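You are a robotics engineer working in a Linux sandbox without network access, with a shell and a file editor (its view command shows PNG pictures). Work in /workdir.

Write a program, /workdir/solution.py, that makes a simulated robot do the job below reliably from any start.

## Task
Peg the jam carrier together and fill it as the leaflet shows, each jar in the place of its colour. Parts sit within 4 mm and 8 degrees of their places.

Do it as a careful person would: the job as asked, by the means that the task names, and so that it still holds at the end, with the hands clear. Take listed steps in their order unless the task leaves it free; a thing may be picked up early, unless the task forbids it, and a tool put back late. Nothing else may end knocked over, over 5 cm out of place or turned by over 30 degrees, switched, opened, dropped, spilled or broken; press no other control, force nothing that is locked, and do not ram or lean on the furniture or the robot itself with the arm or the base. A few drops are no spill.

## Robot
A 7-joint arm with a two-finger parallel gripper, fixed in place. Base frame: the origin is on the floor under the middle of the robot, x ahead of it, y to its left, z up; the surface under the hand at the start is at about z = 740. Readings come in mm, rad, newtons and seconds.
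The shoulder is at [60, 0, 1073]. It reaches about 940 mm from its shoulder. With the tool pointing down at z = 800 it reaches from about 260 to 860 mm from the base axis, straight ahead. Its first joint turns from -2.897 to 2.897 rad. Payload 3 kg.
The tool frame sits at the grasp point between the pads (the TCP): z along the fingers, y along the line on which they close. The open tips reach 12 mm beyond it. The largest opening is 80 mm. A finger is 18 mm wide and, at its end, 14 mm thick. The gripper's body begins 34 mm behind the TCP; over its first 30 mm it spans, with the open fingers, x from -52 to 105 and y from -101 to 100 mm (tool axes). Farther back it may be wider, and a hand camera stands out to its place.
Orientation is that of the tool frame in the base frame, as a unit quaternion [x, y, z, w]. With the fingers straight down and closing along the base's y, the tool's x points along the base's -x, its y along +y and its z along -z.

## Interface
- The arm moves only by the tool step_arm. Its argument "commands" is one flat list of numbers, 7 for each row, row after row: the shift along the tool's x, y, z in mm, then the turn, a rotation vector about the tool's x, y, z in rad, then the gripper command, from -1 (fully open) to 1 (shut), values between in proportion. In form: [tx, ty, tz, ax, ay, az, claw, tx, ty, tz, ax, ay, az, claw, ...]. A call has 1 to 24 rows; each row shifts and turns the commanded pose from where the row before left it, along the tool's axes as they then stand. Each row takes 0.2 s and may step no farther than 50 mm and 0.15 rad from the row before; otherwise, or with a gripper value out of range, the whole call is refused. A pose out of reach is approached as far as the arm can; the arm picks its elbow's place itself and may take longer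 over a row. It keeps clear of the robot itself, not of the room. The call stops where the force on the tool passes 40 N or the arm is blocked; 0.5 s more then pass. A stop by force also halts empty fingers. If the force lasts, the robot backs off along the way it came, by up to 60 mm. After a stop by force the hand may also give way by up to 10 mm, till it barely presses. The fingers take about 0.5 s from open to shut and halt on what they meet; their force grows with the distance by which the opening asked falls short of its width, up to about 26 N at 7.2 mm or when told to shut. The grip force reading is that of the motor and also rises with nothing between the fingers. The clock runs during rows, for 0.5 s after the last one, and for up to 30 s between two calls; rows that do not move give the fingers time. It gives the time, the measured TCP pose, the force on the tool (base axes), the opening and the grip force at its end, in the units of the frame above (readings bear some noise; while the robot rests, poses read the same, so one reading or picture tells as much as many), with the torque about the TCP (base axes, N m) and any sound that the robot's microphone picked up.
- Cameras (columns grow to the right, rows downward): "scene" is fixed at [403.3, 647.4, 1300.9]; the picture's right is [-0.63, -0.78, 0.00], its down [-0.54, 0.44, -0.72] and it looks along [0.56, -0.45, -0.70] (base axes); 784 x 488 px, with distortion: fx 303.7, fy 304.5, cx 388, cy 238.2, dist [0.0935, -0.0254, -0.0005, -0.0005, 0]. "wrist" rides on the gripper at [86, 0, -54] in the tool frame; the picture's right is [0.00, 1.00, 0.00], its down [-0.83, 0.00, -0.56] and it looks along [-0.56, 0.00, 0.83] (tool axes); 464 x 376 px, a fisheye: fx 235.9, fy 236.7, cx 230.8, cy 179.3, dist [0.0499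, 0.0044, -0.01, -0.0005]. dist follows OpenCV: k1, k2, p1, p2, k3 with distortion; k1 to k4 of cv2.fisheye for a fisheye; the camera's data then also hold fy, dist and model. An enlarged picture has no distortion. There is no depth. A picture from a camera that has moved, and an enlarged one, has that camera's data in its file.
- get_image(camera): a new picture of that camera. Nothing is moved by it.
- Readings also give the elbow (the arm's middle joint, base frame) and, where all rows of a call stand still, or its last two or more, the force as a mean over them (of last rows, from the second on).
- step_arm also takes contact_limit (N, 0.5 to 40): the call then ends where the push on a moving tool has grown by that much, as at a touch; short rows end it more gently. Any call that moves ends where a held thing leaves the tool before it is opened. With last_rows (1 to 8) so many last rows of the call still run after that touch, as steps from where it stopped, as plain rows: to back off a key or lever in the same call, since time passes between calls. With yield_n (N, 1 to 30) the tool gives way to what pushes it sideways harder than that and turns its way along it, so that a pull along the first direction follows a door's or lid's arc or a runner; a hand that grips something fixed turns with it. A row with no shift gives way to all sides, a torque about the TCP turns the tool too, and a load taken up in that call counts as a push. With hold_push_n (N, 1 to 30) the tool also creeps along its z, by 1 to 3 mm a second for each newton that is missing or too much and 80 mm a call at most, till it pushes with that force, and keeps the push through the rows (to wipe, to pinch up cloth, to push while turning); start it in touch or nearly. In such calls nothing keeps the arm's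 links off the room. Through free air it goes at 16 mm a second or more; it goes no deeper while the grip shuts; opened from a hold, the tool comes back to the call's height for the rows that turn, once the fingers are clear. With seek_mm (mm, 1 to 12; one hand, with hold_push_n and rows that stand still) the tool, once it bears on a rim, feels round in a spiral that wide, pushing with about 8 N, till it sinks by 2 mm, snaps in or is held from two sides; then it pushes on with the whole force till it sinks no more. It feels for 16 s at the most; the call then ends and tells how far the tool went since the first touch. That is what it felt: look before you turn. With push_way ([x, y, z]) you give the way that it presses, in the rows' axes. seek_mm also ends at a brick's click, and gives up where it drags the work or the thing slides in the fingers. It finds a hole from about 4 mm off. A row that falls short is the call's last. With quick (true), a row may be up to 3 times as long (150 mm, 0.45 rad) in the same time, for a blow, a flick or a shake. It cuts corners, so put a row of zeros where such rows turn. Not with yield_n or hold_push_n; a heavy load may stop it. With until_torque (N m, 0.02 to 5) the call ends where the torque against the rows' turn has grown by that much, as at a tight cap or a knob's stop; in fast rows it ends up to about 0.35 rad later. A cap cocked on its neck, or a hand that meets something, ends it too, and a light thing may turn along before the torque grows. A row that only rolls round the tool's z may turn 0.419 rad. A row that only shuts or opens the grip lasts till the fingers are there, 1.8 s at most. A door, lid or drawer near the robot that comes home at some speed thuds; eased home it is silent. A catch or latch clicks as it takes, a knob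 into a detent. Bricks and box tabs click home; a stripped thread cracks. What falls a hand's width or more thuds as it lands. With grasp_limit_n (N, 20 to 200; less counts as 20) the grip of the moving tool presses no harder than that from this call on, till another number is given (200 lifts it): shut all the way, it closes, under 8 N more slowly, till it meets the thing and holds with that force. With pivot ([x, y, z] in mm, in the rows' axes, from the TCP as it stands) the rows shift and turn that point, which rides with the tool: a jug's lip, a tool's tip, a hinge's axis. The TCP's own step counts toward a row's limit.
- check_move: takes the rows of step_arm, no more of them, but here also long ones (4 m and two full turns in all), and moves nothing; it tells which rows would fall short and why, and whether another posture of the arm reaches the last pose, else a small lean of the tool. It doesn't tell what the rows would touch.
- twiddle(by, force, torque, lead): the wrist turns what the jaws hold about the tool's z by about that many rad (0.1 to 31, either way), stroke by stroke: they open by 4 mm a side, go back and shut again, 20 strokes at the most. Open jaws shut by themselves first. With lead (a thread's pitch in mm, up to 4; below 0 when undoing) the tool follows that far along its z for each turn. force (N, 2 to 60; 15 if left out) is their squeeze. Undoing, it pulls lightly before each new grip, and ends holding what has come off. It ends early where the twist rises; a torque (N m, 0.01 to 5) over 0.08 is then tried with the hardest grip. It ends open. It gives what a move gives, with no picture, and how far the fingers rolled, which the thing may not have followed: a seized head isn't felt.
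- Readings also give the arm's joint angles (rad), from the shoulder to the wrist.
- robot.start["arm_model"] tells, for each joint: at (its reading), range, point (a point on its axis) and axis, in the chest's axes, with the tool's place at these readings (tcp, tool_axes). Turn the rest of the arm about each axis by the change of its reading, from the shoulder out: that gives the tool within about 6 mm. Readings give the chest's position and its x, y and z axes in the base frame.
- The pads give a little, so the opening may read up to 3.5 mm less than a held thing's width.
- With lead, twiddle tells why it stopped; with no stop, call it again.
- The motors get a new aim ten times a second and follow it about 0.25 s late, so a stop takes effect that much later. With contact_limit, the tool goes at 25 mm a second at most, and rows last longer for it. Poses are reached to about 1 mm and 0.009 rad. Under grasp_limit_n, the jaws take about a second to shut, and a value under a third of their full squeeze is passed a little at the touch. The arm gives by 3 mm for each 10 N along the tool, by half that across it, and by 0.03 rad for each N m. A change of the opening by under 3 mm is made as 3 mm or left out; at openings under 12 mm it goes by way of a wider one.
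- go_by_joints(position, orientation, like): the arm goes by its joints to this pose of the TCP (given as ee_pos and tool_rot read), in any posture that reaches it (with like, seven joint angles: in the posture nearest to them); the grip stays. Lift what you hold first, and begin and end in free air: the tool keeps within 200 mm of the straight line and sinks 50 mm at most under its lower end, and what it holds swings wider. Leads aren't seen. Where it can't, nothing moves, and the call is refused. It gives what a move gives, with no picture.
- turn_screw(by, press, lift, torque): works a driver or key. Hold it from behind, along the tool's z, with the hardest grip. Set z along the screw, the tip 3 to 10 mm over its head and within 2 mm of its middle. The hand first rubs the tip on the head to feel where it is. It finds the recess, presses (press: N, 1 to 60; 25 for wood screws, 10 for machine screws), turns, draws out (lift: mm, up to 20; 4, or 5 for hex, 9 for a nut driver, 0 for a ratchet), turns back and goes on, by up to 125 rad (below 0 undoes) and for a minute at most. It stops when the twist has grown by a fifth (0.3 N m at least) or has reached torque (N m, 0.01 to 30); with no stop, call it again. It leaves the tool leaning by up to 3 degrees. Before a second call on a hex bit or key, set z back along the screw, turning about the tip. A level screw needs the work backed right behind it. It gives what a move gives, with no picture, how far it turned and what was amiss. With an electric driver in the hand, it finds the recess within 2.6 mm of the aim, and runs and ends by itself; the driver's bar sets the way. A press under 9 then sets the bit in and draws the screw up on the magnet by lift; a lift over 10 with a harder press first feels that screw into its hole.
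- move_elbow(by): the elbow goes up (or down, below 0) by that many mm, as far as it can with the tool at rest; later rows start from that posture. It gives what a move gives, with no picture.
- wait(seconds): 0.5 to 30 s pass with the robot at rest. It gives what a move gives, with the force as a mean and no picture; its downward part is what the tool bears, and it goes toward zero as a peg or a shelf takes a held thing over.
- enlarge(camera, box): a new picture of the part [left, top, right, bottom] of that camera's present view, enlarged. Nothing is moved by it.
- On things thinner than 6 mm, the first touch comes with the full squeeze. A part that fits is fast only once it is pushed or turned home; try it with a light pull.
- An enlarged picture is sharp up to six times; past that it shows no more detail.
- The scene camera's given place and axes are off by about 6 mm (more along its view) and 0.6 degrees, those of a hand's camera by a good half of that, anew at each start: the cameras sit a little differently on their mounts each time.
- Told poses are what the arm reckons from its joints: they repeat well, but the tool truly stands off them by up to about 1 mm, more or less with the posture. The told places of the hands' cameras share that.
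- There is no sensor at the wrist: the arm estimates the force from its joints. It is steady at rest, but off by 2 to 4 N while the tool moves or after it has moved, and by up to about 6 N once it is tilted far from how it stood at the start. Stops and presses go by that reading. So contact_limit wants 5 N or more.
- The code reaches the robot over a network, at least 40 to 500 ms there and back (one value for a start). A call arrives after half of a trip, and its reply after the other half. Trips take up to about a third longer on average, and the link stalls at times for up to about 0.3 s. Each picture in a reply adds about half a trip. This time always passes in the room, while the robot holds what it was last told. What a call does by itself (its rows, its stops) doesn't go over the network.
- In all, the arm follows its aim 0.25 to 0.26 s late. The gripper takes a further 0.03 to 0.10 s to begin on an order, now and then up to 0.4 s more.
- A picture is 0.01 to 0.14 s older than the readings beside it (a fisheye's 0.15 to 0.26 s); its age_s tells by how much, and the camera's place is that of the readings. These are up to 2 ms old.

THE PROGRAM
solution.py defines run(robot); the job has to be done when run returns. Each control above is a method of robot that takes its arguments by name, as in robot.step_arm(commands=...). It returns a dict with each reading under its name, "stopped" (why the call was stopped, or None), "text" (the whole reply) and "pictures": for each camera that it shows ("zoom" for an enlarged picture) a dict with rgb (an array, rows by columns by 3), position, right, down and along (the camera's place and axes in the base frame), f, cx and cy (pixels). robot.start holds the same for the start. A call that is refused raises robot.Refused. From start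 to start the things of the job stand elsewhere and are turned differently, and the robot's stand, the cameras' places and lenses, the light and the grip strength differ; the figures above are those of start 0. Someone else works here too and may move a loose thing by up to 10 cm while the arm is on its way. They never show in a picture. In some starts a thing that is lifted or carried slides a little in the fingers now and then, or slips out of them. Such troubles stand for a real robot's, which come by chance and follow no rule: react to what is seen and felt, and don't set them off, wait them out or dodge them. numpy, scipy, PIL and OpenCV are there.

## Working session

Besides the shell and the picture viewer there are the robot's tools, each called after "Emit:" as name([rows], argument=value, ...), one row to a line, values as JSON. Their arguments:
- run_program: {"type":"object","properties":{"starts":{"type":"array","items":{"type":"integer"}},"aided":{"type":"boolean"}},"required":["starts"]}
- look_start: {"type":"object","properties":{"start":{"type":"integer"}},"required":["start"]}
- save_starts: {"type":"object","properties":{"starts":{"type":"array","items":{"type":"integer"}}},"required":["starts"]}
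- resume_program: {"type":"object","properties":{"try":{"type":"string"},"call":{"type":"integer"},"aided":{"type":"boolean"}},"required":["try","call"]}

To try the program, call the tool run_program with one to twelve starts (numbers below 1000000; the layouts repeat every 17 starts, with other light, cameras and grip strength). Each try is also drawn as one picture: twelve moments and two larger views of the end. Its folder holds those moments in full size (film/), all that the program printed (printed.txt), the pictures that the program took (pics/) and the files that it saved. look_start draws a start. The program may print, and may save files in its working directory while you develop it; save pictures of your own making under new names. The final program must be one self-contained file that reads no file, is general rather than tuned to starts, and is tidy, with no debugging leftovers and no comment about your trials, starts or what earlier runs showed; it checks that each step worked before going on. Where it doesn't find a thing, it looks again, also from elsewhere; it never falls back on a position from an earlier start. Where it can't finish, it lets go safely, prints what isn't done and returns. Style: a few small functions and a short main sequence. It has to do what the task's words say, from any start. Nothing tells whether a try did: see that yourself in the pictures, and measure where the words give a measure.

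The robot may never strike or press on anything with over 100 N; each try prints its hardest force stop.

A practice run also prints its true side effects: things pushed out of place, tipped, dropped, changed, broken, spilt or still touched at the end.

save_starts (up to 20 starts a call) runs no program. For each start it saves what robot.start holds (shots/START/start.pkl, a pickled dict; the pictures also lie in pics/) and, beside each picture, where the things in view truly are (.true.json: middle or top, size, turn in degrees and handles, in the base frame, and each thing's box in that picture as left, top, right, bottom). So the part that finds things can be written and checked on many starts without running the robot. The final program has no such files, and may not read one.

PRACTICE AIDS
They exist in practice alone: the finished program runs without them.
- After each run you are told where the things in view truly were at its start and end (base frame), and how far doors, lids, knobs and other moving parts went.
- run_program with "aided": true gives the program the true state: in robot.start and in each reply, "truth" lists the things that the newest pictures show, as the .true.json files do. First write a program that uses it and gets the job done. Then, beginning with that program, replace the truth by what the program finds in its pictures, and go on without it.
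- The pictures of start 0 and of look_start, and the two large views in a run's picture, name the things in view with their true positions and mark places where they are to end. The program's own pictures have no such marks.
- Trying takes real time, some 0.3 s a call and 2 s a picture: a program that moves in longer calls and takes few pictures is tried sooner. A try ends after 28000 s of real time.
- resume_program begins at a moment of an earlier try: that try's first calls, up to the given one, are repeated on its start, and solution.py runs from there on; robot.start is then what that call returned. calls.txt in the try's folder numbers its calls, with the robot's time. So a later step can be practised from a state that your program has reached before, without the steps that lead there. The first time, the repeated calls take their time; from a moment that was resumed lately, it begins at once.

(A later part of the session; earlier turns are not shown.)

```bash
cd /workdir/dev; cat p1_geom.py
```

```text
"""Pegs the jam carrier together and fills it, in the order of the leaflet.

Parts are found and measured by fitting their edges in pictures of the wrist camera.
Lengths are in mm, angles in rad; a pose is a 4 x 4 matrix in the base frame.
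"""
from collections import namedtuple
from contextlib import suppress
from itertools import product
from types import SimpleNamespace

import cv2
import numpy as np
from scipy.ndimage import gaussian_filter1d
from scipy.spatial import ConvexHull, KDTree
from scipy.spatial.transform import Rotation

TABLE = 740.0
X, Y, Z = np.eye(3)
rad = np.radians
inv = np.linalg.inv
norm = np.linalg.norm


# ---------------------------------------------------------------- poses

def pose(place=(0, 0, 0), axes=np.eye(3)):
    matrix = np.eye(4)
    matrix[:3, :3], matrix[:3, 3] = axes, place
    return matrix


def shift(x=0.0, y=0.0, z=0.0):
    return pose((x, y, z))


def turn(vector):
    return pose(axes=Rotation.from_rotvec(vector).as_matrix())


DOWN = pose(axes=np.diag([-1.0, 1.0, -1.0]))
QUARTER = turn(Z * np.pi / 2)


def on_table(x, y, yaw=0.0):
    return shift(x, y, TABLE) @ turn(Z * yaw)


def spins(count):
    return [turn(Z * 2 * np.pi * k / count) for k in range(count)]


def apply(matrix, points):
    return np.asarray(points, float) @ matrix[:3, :3].T + matrix[:3, 3]


def unit(vectors):
    return vectors / (norm(vectors, axis=-1, keepdims=True) + 1e-12)


def rotvec(matrix):
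    return Rotation.from_matrix(matrix[:3, :3]).as_rotvec()


def wrap(angle):
    return (angle + np.pi) % (2 * np.pi) - np.pi


def bearing(vector):
    return np.arctan2(vector[1], vector[0])


def heading(angle):
    return np.array([np.cos(angle), np.sin(angle), 0.0])


def blend(a, b, share):
    """The pose that lies that share of the way from a to b."""
    axes = (a @ turn(rotvec(inv(a) @ b) * share))[:3, :3]
    return pose(a[:3, 3] + (b - a)[:3, 3] * share, axes)


# ---------------------------------------------------------------- shapes

def loft(axis, start, first, end, second):
    """A convex piece between two rectangles (low, high, low, high) that lie across an axis."""
    return np.array([np.insert([rect[i], rect[j]], axis, level)
                     for level, rect in ((start, np.float64(first)), (end, np.float64(second)))
                     for i, j in ((0, 2), (1, 2), (1, 3), (0, 3))])


def box(x0, x1, y0, y1, z0, z1):
    return loft(2, z0, (x0, x1, y0, y1), z1, (x0, x1, y0, y1))


def mirrored(pieces, axis):
    return pieces + [piece * (1 - 2 * np.eye(3)[axis]) for piece in pieces]


def tongue(start, y, half, z):
    """A chamfered tenon with a peg hole, as on the trough and at the ends of the handle."""
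    low, high, top = y - half, y + half, z + 12
    return [box(start, 114.5, low, high, z, top), box(130.5, 142.5, low, high, z, top),
            box(114.5, 130.5, low, y - 4.5, z, top), box(114.5, 130.5, y + 4.5, high, z, top),
            loft(0, 142.5, (low, high, z, top), 146, (low + 2, high - 2, z + 1.8, top - 1.8))]


class Shape:
    """A union of convex pieces, with points along its edges and over its faces; a slender one knows its long axis."""
    EDGES = ((0, 1), (1, 2), (2, 3), (3, 0), (4, 5), (5, 6), (6, 7), (7, 4),
             (0, 4), (1, 5), (2, 6), (3, 7))
    FACES = np.array([(0, 1, 2, 3), (4, 5, 6, 7), (0, 1, 5, 4), (1, 2, 6, 5), (2, 3, 7, 6), (3, 0, 4, 7)])

    def __init__(self, pieces, step=3.0, mesh=5.0, samples=None):
        self.pieces = np.array(pieces)
        self.corners = self.pieces.reshape(-1, 3)
        self.bounds = np.array([self.corners.min(0), self.corners.max(0)])
        self.middle, size = self.bounds.mean(0), np.ptp(self.bounds, axis=0)
        self.lengthwise = 1.0 * (size > 3.8 * np.median(size))
        self.radius = norm(self.corners - self.middle, axis=1).max()
        faces = self.pieces[:, self.FACES]
        normals = unit(np.cross(faces[:, :, 2] - faces[:, :, 0], faces[:, :, 3] - faces[:, :, 1]))
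        outward = faces.mean(2) - self.pieces.mean(1)[:, None]
        normals *= np.sign((normals * outward).sum(-1))[..., None]
        self.normals, self.offsets = normals.transpose(1, 0, 2).reshape(-1, 3), (normals * faces.mean(2)).sum(-1).T
        self.points, self.tangents, self.skin = samples or (*self.edge_points(step), self.face_points(mesh))
        self.tree = KDTree(self.skin)

    def edge_points(self, step):
        points, tangents = [], []
        for piece, (i, j) in product(self.pieces, self.EDGES):
            length = norm(piece[j] - piece[i])
            count = int(min(length, 20 + length / 3) / step + 0.4)
            points += [piece[i] + (piece[j] - piece[i]) * (k + 0.5) / count for k in range(count)]
            tangents += [unit(piece[j] - piece[i])] * count
        points, tangents = np.array(points), np.array(tangents)
        across = unit(np.cross(tangents, (0.31, 0.57, 0.76)))
        angles = (np.arange(24)[:, None, None] + 0.37) * np.pi / 12
        ring = points + 0.2 * (across * np.cos(angles) + np.cross(tangents, across) * np.sin(angles))
        solid = (self.depth(ring) < 0).sum(0)
        real = (solid != 12) & (solid < 23)
        return points[real], tangents[real]

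    def face_points(self, mesh):
        points = []
        for a, b, c, d in self.pieces[:, self.FACES].reshape(-1, 4, 3):
            u = np.linspace(0, 1, int(norm(b - a) / mesh) + 2)[:, None, None]
            v = np.linspace(0, 1, int(norm(d - a) / mesh) + 2)[None, :, None]
            points += list(((a + (b - a) * u) * (1 - v) + (d + (c - d) * u) * v).reshape(-1, 3))
        points = np.array(points)[self.depth(np.array(points)) > -1]
        return points[np.unique(np.round(points / (0.6 * mesh)), axis=0, return_index=True)[1]]

    def edges(self, eye):
        """The points that may show as edges from an eye, and their directions."""
        return self.points, self.tangents

    def heights(self, points):
        """How far points lie outside the faces' planes, by face, piece and point."""
        flat = np.reshape(points, (-1, 3))
        return (self.normals @ flat.T).reshape(*self.offsets.shape, len(flat)) - self.offsets[..., None]

    def depth(self, points):
        """How far, at least, points lie outside the shape; below zero inside."""
        return self.heights(points).max(0).min(0).reshape(np.shape(points)[:-1])

    def hides(self, points, eye):
        """Whether the shape lies between each point and the eye."""
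        near = self.heights(points) + 0.05
        slope = self.heights(eye) + 0.05 - near
        cut = -near / np.where(abs(slope) < 1e-9, 1e-9, slope)
        enter = np.where(slope <= -1e-9, cut, 0).max(0)
        leave = np.where(slope > -1e-9, cut, 1).min(0)
        return (np.maximum(enter, 0) < np.minimum(leave, 1)).any(0)


def joined(members):
    """One shape made of several (shape, pose) pairs."""
    pieces, *samples = map(np.concatenate, zip(*[
        (apply(place, shape.pieces), apply(place, shape.points), shape.tangents @ place[:3, :3].T,
         apply(place, shape.skin)) for shape, place in members]))
    return Shape(pieces, samples=samples)


def trough_shape():
    quarter = tongue(102, 45, 13, 12) + [box(38.6, 102, 67, 71, 24, 60)]
    side = mirrored(quarter, 0) + [box(-102, 102, 71, 77, 0, 60), box(-31.4, 31.4, 67, 71, 24, 60)]
    return Shape(mirrored(side, 1) + [box(-102, 102, -71, 71, 12, 24)])


def board_shape():
    strips = [(-77, 77, 0, 11.4), (-31.4, 31.4, 11.4, 24.6), (58.6, 77, 11.4, 24.6), (-77, -58.6, 11.4, 24.6),
              (-77, 77, 24.6, 60), (-21, 21, 100, 131.4), (11.6, 21, 131.4, 144.6),
              (-21, -11.6, 131.4, 144.6), (-21, 21, 144.6, 162)]
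    return Shape([box(-6, 6, *strip) for strip in strips] + [loft(2, 60, (-6, 6, -40, 40), 100, (-6, 6, -21, 21))])


class Jar(Shape):
    """Eight-sided to keep clear of; round to look at, with a lid's two rims, a soft foot and straight sides."""
    RIM = np.array([heading(angle) for angle in np.arange(96) * np.pi / 48])
    SIDE = [(27.2, z) for z in np.arange(7, 45, 2.0)] + [(25.1, z) for z in np.arange(55, 65, 2.0)]

    def __init__(self):
        super().__init__([apply(turn(Z * (k + 0.5) * np.pi / 4), box(-r, r, -0.414 * r, 0.414 * r, low, high))
                          for r, low, high in ((25, 0, 52), (22.9, 52, 65.8)) for k in range(4)])
        self.points, self.tangents = self.edges(1e4 * (X + Z))

    def edges(self, eye):
        rim, around, ring = self.RIM, np.cross(Z, self.RIM), self.RIM * 23.3 + 4.4 * Z
        outward = unit(np.cross(around, ring - eye))
        foot = ring + 4 * outward * np.sign((outward * (rim - Z)).sum(1))[:, None]
        sides = [heading(bearing(eye) + way * np.arccos(r / max(r, norm(eye[:2])))) * r + z * Z
                 for r, z in self.SIDE for way in (1, -1)]
        return (np.vstack([rim * 25 + 66 * Z, rim * 25.1 + 53.5 * Z, foot, sides]),
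                np.vstack([around, around, around, [Z] * len(sides)]))


class Slat(Shape):
    """Thin along x; seen edge-on, its far edges do not count, as they would only double the near ones."""

    def edges(self, eye):
        seen = ~self.hides(self.points * (Y + Z), eye * (Y + Z)) if abs(eye[0]) < 10 else slice(None)
        return self.points[seen], self.tangents[seen]


TROUGH = trough_shape()
BOARD = board_shape()
JAR = Jar()
HANDLE = Shape(mirrored(tongue(0, 0, 11, 0), 0), 2.0)
SHORT = Slat(mirrored([box(-3, 3, 3.5, 70.4, 18, 36)], 1) + [box(-3, 3, -70.4, 70.4, 0, 18)], 2.0)
LONG = Slat(mirrored([box(-3, 3, 38.5, 101, 0, 18)], 1)
            + [box(-3, 3, -31.5, 31.5, 0, 18), box(-3, 3, -101, 101, 18, 36)], 2.0)
PEG = Shape([box(-7, 7, -7, 7, 22.4, 52.1), box(-7.2, 7.2, -3.9, 3.9, 6, 22.4),
             loft(2, 0, (-4.8, 4.8, -2.1, 2.1), 6, (-7.2, 7.2, -3.9, 3.9))], 1.5, 4.0)
TABLETOP = Shape([box(-651, 651, -358, 358, -30, 0)], 5.0, 200.0)
RACK = Shape([box(-104, 104, -110, 110, 0, 16)], 3.0, 10.0)
BLOCK = Shape([box(-62, 62, -44, 44, 0, 26)], 3.0, 8.0)
LEAFLET = Shape([loft(2, 0, (-210, 210, 0, 192), 266, (-210, 210, 152, 155))], 4.0, 14.0)
PALM = Shape([box(-21, 21, -101, 101, -105, -34)], 20.0, 20.0)
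HAND = Shape([*PALM.pieces, box(-32, 32, -32, 32, -110, -84),
              box(-52, -20, -18, 18, -85, -43), box(73, 112, -16, 16, -86, -46),
              loft(0, 30, (-7, 7, -106, -90), 85, (-7, 7, -84, -68)),
              box(-46, 46, -46, 90, -135, -105), box(-56, 56, -56, 56, -290, -135)], 20.0, 20.0)
FINGER = Shape([box(-9, 9, 0, 14, -10, 11), loft(2, -10, (-10, 10, 3, 16), -22, (-10.5, 10.5, 12, 27)),
                box(-10.5, 10.5, 12, 27, -34, -22)], 3.0, 20.0)


def hand_parts(tool, opening):
    """The shapes and poses of the gripper's body and fingers."""
    return [(HAND, tool)] + [(FINGER, tool @ turn(Z * side) @ shift(y=opening / 2)) for side in (0, np.pi)]


# ---------------------------------------------------------------- parts and the leaflet's steps

def pinch(x, z, lean=0, flip=0):
    """A grip that closes along y, the hand leaning toward +x; unflipped, its camera is toward -x."""
    return shift(x, 0, z) @ turn(Y * rad(lean)) @ DOWN @ turn(Z * np.pi * flip)


def edge_pinch(half, z, lean, flip=0):
    """A leaning pinch whose fingers end just short of the far face of a part so thick."""
    return pinch(9 * np.cos(rad(lean)) + 11 * np.sin(rad(lean)) - half + 1.3, z, lean, flip)


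def low_pinch(x, floor, lean, flip=0):
    """A leaning pinch whose fingers end just above a level."""
    return pinch(x, floor + 9 * abs(np.sin(rad(lean))) + 11 * np.cos(rad(lean)) + 1.5, lean, flip)


def tipped(shape, axis):
    """How a shape lies on the table after a quarter turn about one of its level axes."""
    over = turn(axis * np.pi / 2)
    return shift(*-apply(over, shape.middle)[:2], -apply(over, shape.corners)[:, 2].min()) @ over


def righting_grips(half):
    """Grips by which a divider that lies flat is stood on its end, and from there on its foot."""
    flat = pose((0, 0, 18), np.column_stack([Y, Z, X]))
    return ([Grip(flat @ low_pinch(half - 20, -3, lean, flip), 36, 4) for lean, flip in product((0, 25, 35), FLIPS)]
            + [Grip(QUARTER @ pinch(half - 16, 25, 45), 6, 4)])


def around(size, first=X, second=Y):
    return [shift(*size * way) for way in (first, -first, second, -second)]


class Grip(namedtuple("Grip", "pose width cost gape", defaults=[13.0])):
    """The tool's pose in a part's frame, the part's width there, a drawback, and how much wider the fingers open."""

    @property
    def opening(self):
        return self.width + self.gape


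FLIPS = (0, 1)


class Kind:
    """What a sort of thing looks like and how it is handled.

    Turns leave it looking the same; rests are its ways to lie on the table, the handiest first;
    the route is the poses, relative to its seat, through which it goes in;
    probes are the small offsets with which it feels for an opening that it has missed;
    play is how far, along each axis, it can lie off its seat.
    """

    def __init__(self, name, shape, turns=2, tips=(), grips=(), route=(), probes=(), play=(0.5, 0.5, 8)):
        self.name, self.shape, self.grips = name, shape, grips
        self.route, self.probes, self.play = [*route, pose()], probes, np.array(play)
        self.turns, self.rests = spins(turns), [pose()] + [tipped(shape, axis) for axis in tips]


TROUGHS = Kind(
    "trough", TROUGH, turns=1,
    grips=[Grip(shift(y=y) @ pinch(0, 40, 0, flip), 10, 0) for y, flip in product((-72, 72), FLIPS)])
BOARDS = Kind(
    "end board", BOARD, tips=[Y],
    grips=[Grip(pinch(0, 151), 42, 0), Grip(edge_pinch(6, 148, 45, 1), 42, 4), Grip(edge_pinch(6, 148, 68), 42, 5),
           Grip(edge_pinch(6, 112, 90), 42, 6)],
    route=[shift(48, 0, 176), shift(48, 0, 0.4), shift(30, 0, 0.4)], play=(8, 0.5, 0.5),
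    probes=[shift(z=-1), shift(y=2), shift(y=-2), shift(z=1.5)])
PEGS = Kind(
    "peg", PEG, tips=[X, Y],
    grips=[Grip(spin @ edge_pinch(7.3, 39 + 4 * (lean == 41), lean, flip), 14.6, lean / 40 + 0.4 * (1 - flip))
           for spin in spins(4)[:2] for lean, flip in [*product((0, 20, 30, 41, 90), FLIPS), (55, 0), (68, 0)]]
    + [Grip(spin @ pinch(0, 39, lean), 20, 3) for spin, lean in product(spins(8)[1:4:2], (20, 35, 50))],
    route=[shift(20, 0, 90), shift(20, 0, 26), shift(0.5, 0, 25), shift(z=13)], probes=around(2.2))
SHORTS = Kind(
    "short divider", SHORT, tips=[X, Y],
    grips=[Grip(QUARTER @ pinch(53, 29, 0, flip), 6, flip / 2) for flip in FLIPS] + righting_grips(70.4),
    route=[shift(z=150), shift(z=39), shift(z=24)], probes=around(1))
LONGS = Kind(
    "long divider", LONG, tips=[X, Y], grips=[Grip(QUARTER @ pinch(22, 29), 6, 0)] + righting_grips(101),
    route=[shift(z=150) @ turn(Z * 0.5), shift(z=41) @ turn(Z * 0.4), shift(z=39), shift(z=21.5), shift(z=8)],
    probes=around(0.8, Y, X) + [shift(y=y) for y in (1.5, -1.5, 0.4, -0.4)])
JARS = Kind(
    "jar", JAR, turns=24, tips=[Y],
    grips=[Grip(pinch(0, 54 if lean else 51, lean), 54, abs(lean) / 15) for lean in (0, 15, -15, 30, -30, 45, -45, 60)]
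    + [Grip(shift(8) @ pinch(0, 30, 90, flip), 54, 5) for flip in FLIPS],
    route=[shift(z=100), shift(z=40)], probes=around(3.5), play=(8, 8, 0.5))
HANDLES = Kind(
    "handle", HANDLE, tips=[X],
    grips=[Grip(low_pinch(130, 0.6, 7, 1), 22, 0)]
    + [Grip(low_pinch(x, 0.6, lean, flip), 22, lean / 30) for x in (70, 0)
       for lean, flip in ((0, 0), (0, 1), (15, 0), (30, 0), (45, 0))]
    + [Grip(shift(z=6) @ turn(X * -np.pi / 2) @ low_pinch(x, -7, lean), 12, 3)
       for x, lean in product((0, 70), (0, 25))],
    route=[shift(272, 0, 45), shift(265), shift(248), shift(140), shift(49), shift(19)], play=(8, 0.5, 0.5),
    probes=[shift(70, 0, 6) @ turn(axis / 60) @ shift(-70, 0, -6) for axis in (Y, -Y, Z, -Z, 2 * Y, -2 * Y)])
RACKS, BLOCKS, LEAFLETS = Kind("rack", RACK), Kind("peg block", BLOCK), Kind("leaflet", LEAFLET)
LOOSE = (PEGS, JARS, HANDLES)
RACKED = [(kind, shift(x, 0, 5)) for kind, x in
          ((BOARDS, -83.5), (BOARDS, -41.5), (SHORTS, 2), (SHORTS, 42), (LONGS, 82))]
FULL_RACK = joined([(RACK, pose())] + [(kind.shape, slot) for kind, slot in RACKED])

ENDS = spins(2)


def leaflet_steps(rows=(-35, 35)):
    """Each step is a kind of part, its colour, and the ways in which it may sit in the trough's frame."""
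    return ([(BOARDS, "", [end @ shift(108)]) for end in ENDS[::-1]]
            + [(PEGS, "", [end @ shift(122.5, y, 2.6)]) for end in ENDS for y in (-45, 45)]
            + [(SHORTS, "", [shift(x, 0, 24) @ end for end in ENDS]) for x in (-35, 35)]
            + [(LONGS, "", [shift(z=24) @ QUARTER @ end for end in ENDS])]
            + [(JARS, colour, [shift(x, y, 24) @ spin for spin in JARS.turns])
               for colour, x in (("red", -70), ("purple", 70), ("orange", 0)) for y in rows]
            + [(HANDLES, "", [end @ shift(z=132) for end in ENDS])]
            + [(PEGS, "", [end @ shift(122.5, 0, 122.3)]) for end in ENDS])


STEPS = leaflet_steps()
FINISHED = joined([(TROUGH, pose())] + [(kind.shape, seats[0]) for kind, _, seats in STEPS])
FOOTING = Shape([box(-164, 164, -79, 79, 0, 60)], 50.0, 50.0)
ELBOW_ROOM = Shape([*FOOTING.pieces, box(-220, 220, -64, 64, 30, 90), box(-265, 265, -64, 64, 46, 90),
                    box(-180, 180, -148, 148, 64, 200)], 50.0, 10.0)


class Thing:
    def __init__(self, kind, place, shape=None):
        self.kind, self.pose, self.shape = kind, place, shape or kind.shape
        self.colour, self.lost = "", False

    @property
    def middle(self):
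        return apply(self.pose, self.shape.middle)
```

```bash
cd /workdir/dev; cat p2_view.py p3_arm.py
```

```text
# ---------------------------------------------------------------- pictures

class View:
    """An enlarged picture, with the tool's pose at the time."""

    def __init__(self, picture, tool, opening, mount=SimpleNamespace(pose=pose())):
        self.rgb, self.changes = picture["rgb"], None
        self.tones = np.sqrt(self.rgb.astype(np.float32) * 255)
        self.f, self.centre = picture["f"], np.array([picture["cx"], picture["cy"]])
        self.size = np.array(self.rgb.shape[1::-1])
        self.told, self.mount = told_pose(picture), mount
        self.tool, self.hand = tool, [(PALM, tool)] + hand_parts(tool, opening)[1:]

    @property
    def camera(self):
        return self.told @ self.mount.pose

    def project(self, points):
        local = apply(inv(self.camera), points)
        return self.centre + self.f * local[..., :2] / np.maximum(local[..., 2:], 1)

    def rays(self, pixels):
        flat = (np.asarray(pixels, float) - self.centre) / self.f
        return unit(np.insert(flat, 2, 1, axis=-1) @ self.camera[:3, :3].T)

    def at_height(self, pixels, height):
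        rays, eye = self.rays(pixels), self.camera[:3, 3]
        return eye + rays * (TABLE + height - eye[2]) / np.minimum(rays[..., 2:], -0.05)

    def pixel_mm(self, point):
        return apply(inv(self.camera), point)[2] / self.f

    def shows(self, points, blockers=(), border=4):
        """Which of the points lie in the picture with nothing known in front of them."""
        pixels, eye = self.project(points), self.camera[:3, 3]
        free = ((pixels > border) & (pixels < self.size - 1 - border)).all(-1)
        for shape, place in list(blockers) + self.hand:
            to_middle, ways = apply(place, shape.middle) - eye, unit(points - eye)
            near = free & (norm(np.cross(ways, to_middle), axis=1) < shape.radius)
            if near.any():
                free[near] = ~shape.hides(apply(inv(place), points[near]), apply(inv(place), eye))
        return free

    def outline(self, shape, place, blockers=(), most=5000):
        """The visible edge points of a shape, their pixels and the normals there."""
        points, tangents = shape.edges(apply(inv(place), self.camera[:3, 3]))
        thin = slice(None, None, len(points) // (2 * most) + 1)
        points, tangents = apply(place, points[thin]), tangents[thin] @ place[:3, :3].T
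        seen = self.shows(points, [(shape, place), *blockers]) & (points[:, 2] > TABLE - 3)
        points, pixels = points[seen], self.project(points[seen])
        along = self.project(points + 0.1 * tangents[seen]) - pixels
        return points, pixels, unit(along)[:, ::-1] * (1, -1)

    def sample(self, image, pixels):
        grid = np.float32(pixels).reshape(len(pixels), -1, 2)
        values = cv2.remap(image, grid, None, cv2.INTER_LINEAR, borderMode=cv2.BORDER_REPLICATE)
        return values.reshape(pixels.shape[:-1] + image.shape[2:])

    def without(self, things):
        """Which pixels show neither the hand nor any of the things."""
        free = np.ones(self.size[::-1], np.uint8)
        for shape, place in self.hand + [(thing.shape, thing.pose) for thing in things]:
            for piece in self.project(apply(place, shape.pieces)):
                cv2.fillConvexPoly(free, cv2.convexHull(np.int32(np.round(piece))), 0)
        return cv2.erode(free, np.ones((5, 5)), borderValue=0)

    def compare(self, earlier):
        """Notes how much each pixel differs (0 to 1) from an earlier picture from the same place, exposure aside."""
        new, old = (cv2.GaussianBlur(view.tones, (0, 0), 1.0) for view in (self, earlier))
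        exposure = np.polyfit(np.float64(old.ravel()), np.float64(new.ravel()), 1)
        old, near = np.float32(np.polyval(exposure, old)), np.ones((3, 3))
        excess = np.maximum(new - cv2.dilate(old, near), cv2.erode(old, near) - new).max(2)
        self.changes = np.clip((excess - 2) / 6, 0, 1)

    def nearest_edges(self, pixels, normals, reach):
        """For each pixel: the offset along its normal to the likeliest edge, and that edge's strength."""
        steps = np.arange(-reach - 2, reach + 2.01, 0.5)
        along = (normals[:, ::-1] * (1, -1))[:, None, None] * np.array([-2, -1, 0, 1, 2])[:, None]
        grid = pixels[:, None, None] + steps[:, None, None] * normals[:, None, None] + along
        profile = self.sample(self.tones, grid).mean(2)
        slope = 2 * norm(gaussian_filter1d(profile, 1.4, axis=1, order=1), axis=-1)
        inner = slope[:, 1:-1]
        peaks = (inner >= slope[:, :-2]) & (inner > slope[:, 2:]) & (abs(steps[1:-1]) <= reach)
        merit = peaks * np.minimum(inner, 20) * np.exp(-0.85 * (steps[1:-1] / reach) ** 2)
        best, rows = merit.argmax(1) + 1, np.arange(len(pixels))
        before, peak, after = (slope[rows, best + k] for k in (-1, 0, 1))
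        fine = np.clip(0.25 * (before - after) / np.minimum(before - 2 * peak + after, -1e-6), -0.5, 0.5)
        return steps[best] + fine, peak * (merit.max(1) > 0)


def edge_maps(tones, spread):
    """For eight directions, how edge-like each pixel is across that direction (0 to 1), spread by some pixels."""
    smooth = cv2.GaussianBlur(tones, (0, 0), 0.9)
    gx, gy = cv2.Sobel(smooth, -1, 1, 0) / 8, cv2.Sobel(smooth, -1, 0, 1) / 8
    xx, xy, yy = (np.einsum("ijk,ijk->ij", a, b) for a, b in ((gx, gx), (gx, gy), (gy, gy)))
    slopes = [np.sqrt(abs(c * c * xx + 2 * c * s * xy + s * s * yy))
              for c, s, _ in np.float32([heading(k * np.pi / 8) for k in range(8)])]
    levels = [np.maximum(0, slopes[k] - 1.5 * slopes[k - 4]) ** 2 for k in range(8)]
    return np.array([cv2.dilate(cv2.GaussianBlur(level / (level + 12), (0, 0), 0.7), np.ones((2 * spread + 1,) * 2))
                     for level in levels])


def sector(normals):
    return np.round(bearing(normals.T) * 8 / np.pi).astype(int) % 8


def told_pose(picture):
    axes = np.column_stack([picture["right"], picture["down"], picture["along"]])
    return pose(picture["position"], Rotation.from_matrix(axes).as_matrix())


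def edge_planes(view, shape, place, blockers, reach, offset=0.0):
    """Pairs visible edge points with planes through the camera and the picture's edges."""
    points, pixels, normals = view.outline(shape, place, blockers)
    if len(points) < 4:
        return np.zeros((0, 3)), np.zeros((0, 3)), np.zeros(0), np.zeros(0)
    scale = view.pixel_mm(points.mean(0))
    steps, strength = view.nearest_edges(pixels + offset, normals, max(1.5, reach / scale))
    found = pixels + offset + normals * steps[:, None]
    planes = unit(np.cross(view.rays(found), view.rays(found + normals[:, ::-1] * (1, -1))))
    misses = ((points - view.camera[:3, 3]) * planes).sum(1)
    return points, planes, misses, np.clip((strength - 2) / 6, 0, 1)


def levers(points, planes, frame):
    """How the misses change as the points shift along, and turn about, the axes of a frame."""
    axes = frame[:3, :3]
    return np.hstack([planes @ axes, np.cross(points - frame[:3, 3], planes) @ axes])


def robust_step(jacobian, misses, weights, scale, spread, so_far):
    """A least-squares step that ignores outliers and keeps the total within a prior spread."""
    prior, step = (1.0 / np.asarray(spread, float)) ** 2, np.zeros(len(spread))
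    for widen in (4, 2, 1, 1, 1):
        trust = weights / (1 + ((misses + jacobian @ step) / (scale * widen)) ** 2)
        weighted = jacobian.T * trust
        step = -np.linalg.solve(weighted @ jacobian + np.diag(prior), weighted @ misses + prior * so_far)
    return step


def nudge(step):
    return shift(*step[:3]) @ turn(step[3:6])


STANDING = (20, 20, 1e-3, 1e-5, 1e-5, 0.3)


def fit(shape, place, views, blockers=(), spread=STANDING, frame=None, reaches=(3, 2, 1.2, 0.8)):
    """Refines a pose; the spread tells how freely it may move in the frame's axes.

    Returns the pose and the share of its visible edges that the pictures bear out;
    on a slender shape, the edges that fix it lengthwise count as much as all the others.
    """
    frame = pose(place[:3, 3]) if frame is None else frame
    start, total = place, np.zeros(6)
    for reach in reaches:
        points, planes, misses, weights = map(np.concatenate, zip(
            *[edge_planes(view, shape, place, blockers, reach) for view in views]))
        if len(points) < 12:
            return start, 0.0
        jacobian = levers(points, planes, frame)
        step = robust_step(jacobian, misses, weights, reach / 4, spread, total)
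        total += step
        place = frame @ nudge(total) @ inv(frame) @ start
    borne = weights * (abs(misses + jacobian @ step) < max(0.8, 0.8 * views[0].pixel_mm(place[:3, 3])))
    share, across = borne.sum() / max(len(points), 40), (planes @ place[:3, :3] @ shape.lengthwise) ** 2
    return place, min(share, (share + (borne @ across + 2 * share) / (across.sum() + 2)) / 2)


def slides(radius, step, first=X, second=Y):
    """Shifts on a grid within a disc."""
    line = np.arange(-(radius // step), radius // step + 1) * step
    return np.array([a * first + b * second for a in line for b in line if np.hypot(a, b) <= radius])


def search(shape, guesses, views, moves, step, blockers=(), most=200):
    """Tries each guessed pose with each shift; returns each guess at its best shift, best first."""
    scores, counts = np.zeros((len(guesses), len(moves))), np.full(len(guesses), 10)
    for view in views:
        maps = None
        for k, guess in enumerate(guesses):
            points, _, normals = view.outline(shape, guess, blockers, most)
            if len(points) < 8:
                continue
            if maps is None:
                maps = edge_maps(view.tones, int(np.clip(step / view.pixel_mm(points.mean(0)) / 2 + 0.3, 0, 8)))
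            pixels = np.clip(view.project(points + moves[:, None]) + 0.5, 0, view.size - 1).astype(int)
            scores[k] += maps[sector(normals), pixels[..., 1], pixels[..., 0]].sum(1)
            counts[k] += len(points)
    return [shift(*moves[scores[k].argmax()]) @ guesses[k] for k in np.argsort(-scores.max(1) / counts)]


def yawed(place, angles):
    """The pose turned on the spot about the vertical, by each of the angles."""
    spot = pose(place[:3, 3])
    return [spot @ turn(Z * angle) @ inv(spot) @ place for angle in angles]


def calibrate(mount, shape, place, views):
    """Finds how the wrist camera truly sits, from pictures of one standing shape; returns that shape's pose."""
    spread, total, start = (4, 4, 4, 0.008, 0.008, 0.008) + STANDING, np.zeros(12), place
    frame, error = pose(start[:3, 3]), mount.pose
    for slide, reach in ((16, 2), (6, 2), (0, 2), (0, 1.5), (0, 1), (0, 0.8)):
        rows = []
        for view in views:
            offset = 0.0
            if slide:
                rough = search(shape, [place], [view], slides(slide, 1.0), 1.0)[0]
                offset = view.project(apply(rough, shape.middle)) - view.project(apply(place, shape.middle))
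            points, planes, misses, weights = edge_planes(view, shape, place, (), reach, offset)
            jacobian = np.hstack([-levers(points, planes, view.camera), levers(points, planes, frame)])
            rows.append((jacobian, misses, weights / 4))
        total += robust_step(*map(np.concatenate, zip(*rows)), reach / (1.5 if slide else 4), spread, total)
        mount.pose, place = error @ nudge(total[:6]), frame @ nudge(total[6:]) @ inv(frame) @ start
    return place


# ---------------------------------------------------------------- the arm

FOREARM = 64.0
SWING = 2.25  # the first joint stays this side of the camera post


class Trouble(Exception):
    """A step did not go as planned."""


def tool_pose(reading):
    return pose(reading["ee_pos"], Rotation.from_quat(reading["tool_rot"]).as_matrix())


class Kinematics:
    """The arm's joint model, to tell beforehand which poses it reaches well."""

    def __init__(self, start):
        model = start["arm_model"]
        chest = pose(start["chest position"], np.transpose(start["chest axes"]))
        self.at, self.limits = np.array(model["at"]), np.array(model["range"]).T
        self.limits[:, 0] = np.clip(self.limits[:, 0], -SWING, SWING)
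        self.points, self.axes = apply(chest, model["point"]), unit(np.array(model["axis"]) @ chest[:3, :3].T)
        self.tool, self.shoulder = tool_pose(start), self.points[0]

    def forward(self, joints):
        """Tool poses for rows of joint angles, with each joint's point and axis."""
        motion, points, axes = np.tile(np.eye(4), (len(joints), 1, 1)), [], []
        for point, axis, angles in zip(self.points, self.axes, (joints - self.at).T):
            points.append(motion[:, :3, :3] @ point + motion[:, :3, 3])
            axes.append(motion[:, :3, :3] @ axis)
            hinge = np.tile(np.eye(4), (len(joints), 1, 1))
            hinge[:, :3, :3] = Rotation.from_rotvec(angles[:, None] * axis).as_matrix()
            hinge[:, :3, 3] = point - hinge[:, :3, :3] @ point
            motion = motion @ hinge
        return motion @ self.tool, np.stack(points, 1), np.stack(axes, 1)

    def solve(self, tools, like=None):
        """Elbow-up joint angles for tool poses, and the strain of each: 0 is easy, inf is out of reach."""
        tools = np.array(tools)
        joints = np.tile([0, 0.2, 0, 2.0, 0, 1.0, 0] if like is None else like, (len(tools), 1))
        if like is None:
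            joints[:, 0] = bearing((tools[:, :3, 3] - 200 * tools[:, :3, 2] - self.shoulder).T)
            twist = np.arctan2(-tools[:, 1, 0] - tools[:, 0, 1], tools[:, 1, 1] - tools[:, 0, 0])
            middle = self.limits[:, 6].mean()
            joints[:, 6] = middle + wrap(joints[:, 0] - twist - middle)
        for _ in range(25):
            reached, points, axes = self.forward(joints)
            error = np.hstack([(tools - reached)[:, :3, 3] / 300, Rotation.from_matrix(
                tools[:, :3, :3] @ reached[:, :3, :3].transpose(0, 2, 1)).as_rotvec()])
            columns = np.concatenate([np.cross(axes, reached[:, None, :3, 3] - points) / 300, axes], -1)
            stiffness = np.diag([1, 1, 30, 1, 1, 1, 1]) * 0.002
            pull = columns @ error[..., None] - (0.004 * joints * np.eye(7)[2])[..., None]
            step = np.linalg.solve(columns @ columns.transpose(0, 2, 1) + stiffness, pull)[..., 0]
            joints = np.clip(joints + np.clip(step, -0.4, 0.4), *self.limits)
        room = np.minimum(joints - self.limits[0], self.limits[1] - joints)
        room[:, 3] = np.minimum(room[:, 3] + 0.06, joints[:, 3] - 0.5)
        strain = (np.clip(1 - room / 0.45, 0, 1) ** 2).sum(1) + 0.1 * joints[:, 4] ** 2
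        return joints, np.where((norm(error, axis=1) < 0.006) & (room.min(1) > 0.08), strain, np.inf)

    def forearm(self, joints):
        """Centres of balls, FOREARM in radius, that hold the wrist and the forearm."""
        _, points, axes = self.forward(joints)
        wrist, across, back = points[:, 5], axes[:, 5], unit(points[:, 3] - points[:, 5])
        return np.stack([wrist + side * across + along * back
                         for side, along in product((-60, 0, 60), (0, 80, 170, 260))], 1)


class Arm:
    """Moves the tool along straight lines, keeps track of its aim and takes wrist pictures."""

    def __init__(self, robot):
        self.robot, self.reading = robot, robot.start
        self.kinematics = Kinematics(robot.start)
        self.aim, self.opening = self.tool, 80.0
        self.lens = robot.start["pictures"]["wrist"]
        self.frame = np.array(self.lens["rgb"].shape[1::-1])
        self.camera = inv(self.tool) @ told_pose(self.lens)
        self.mount = SimpleNamespace(pose=pose())

    @property
    def tool(self):
        return tool_pose(self.reading)

    @property
    def width(self):
        return self.reading["grip_width"]

    @property
    def joints(self):
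        return np.array(self.reading["joint angles"])

    def follow(self, poses, pace=30.0, swing=0.12, **options):
        """Runs through poses, at most so many mm and rad a row; returns why it stopped, or None."""
        rows, here, claw = [], self.aim, 1 - self.opening / 40
        for goal in poses:
            count = int(max(norm((goal - here)[:3, 3]) / pace, norm(rotvec(inv(here) @ goal)) / swing)) + 1
            for way in [blend(here, goal, (k + 1) / count) for k in range(count)]:
                step, here = inv(here) @ way, way
                rows.append((way, [*step[:3, 3], *rotvec(step), claw]))
        for first in range(0, len(rows), 24):
            batch = rows[first:first + 24]
            self.reading = self.robot.step_arm(commands=[float(n) for _, row in batch for n in row], **options)
            self.aim = batch[-1][0]
            if self.reading["stopped"] or norm((self.aim - self.tool)[:3, 3]) > 12:
                self.aim = self.tool
                return self.reading["stopped"] or "it fell short"
        return None

    def go(self, *poses, **options):
        stopped = self.follow(poses, **options)
        if stopped:
            raise Trouble(f"the arm stopped: {stopped}")

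    def lower(self, goal):
        """Goes slowly to a pose among the things, ready to stop at a touch."""
        self.go(goal, pace=10, contact_limit=14)

    def swing(self, goal, joints):
        """Goes by the joints to a pose in free air, in stages if it is far round."""
        stages = np.linspace(self.joints, joints, int(abs(joints - self.joints)[:6].max() / 0.9) + 2)[1:]
        for tool, like in zip([*self.kinematics.forward(stages)[0][:-1], goal], stages):
            quaternion = Rotation.from_matrix(tool[:3, :3]).as_quat()
            try:
                self.reading = self.robot.go_by_joints(
                    position=tool[:3, 3].tolist(), orientation=quaternion.tolist(), like=like.tolist())
            except self.robot.Refused:
                self.go(*self.kinematics.forward(np.linspace(self.joints, like, 10))[0][1:-1], tool)
            self.aim = self.tool if self.reading["stopped"] else tool
            if self.reading["stopped"]:
                raise Trouble(f"the arm stopped: {self.reading['stopped']}")

    def jaws(self, opening, **options):
        self.opening = float(np.clip(opening, 0, 80))
        self.follow([self.aim], **options)
        return self.width

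    def shut(self):
        """Shuts the fingers softly, lest they flick a light thing away, and then firmly; returns their opening."""
        self.jaws(0, grasp_limit_n=20)
        return self.jaws(0, grasp_limit_n=200)

    def picture(self, points=None, margin=10):
        """An enlarged wrist picture that holds the points, as far as the lens allows, or the widest one."""
        self.reading = self.robot.wait(seconds=0.5)
        local = np.array([X, Y, -X, -Y]) if points is None else apply(inv(self.tool @ self.camera), points)
        angle = np.arctan2(norm(local[:, :2], axis=1), local[:, 2])[:, None]
        pixels = unit(local[:, :2]) * angle * (1 + self.lens["dist"][0] * angle ** 2) * self.lens["f"]
        pixels += (self.lens["cx"], self.lens["cy"])
        low, high = np.clip([pixels.min(0) - margin, pixels.max(0) + margin], 2, self.frame - 2)
        half = np.clip(max(high - low) / 2, 36, 170)
        middle = np.clip((low + high) / 2, half + 2, self.frame - half - 2)
        part = [int(n) for n in (*middle - half, *middle + half)]
        picture = self.robot.enlarge(camera="wrist", box=part)["pictures"]["zoom"]
        return View(picture, self.tool, self.width, self.mount)

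    def overview(self, points):
        """An enlarged picture of the scene camera that holds the points, as far as it shows them."""
        whole = View(self.robot.start["pictures"]["scene"], self.tool, self.width)
        pixels = whole.project(points)
        part = np.clip([*pixels.min(0) - 20, *pixels.max(0) + 20], (0, 0, 40, 40), [*whole.size - 41, *whole.size - 1])
        picture = self.robot.enlarge(camera="scene", box=[int(n) for n in part])["pictures"]["zoom"]
        return View(picture, self.tool, self.width)
```

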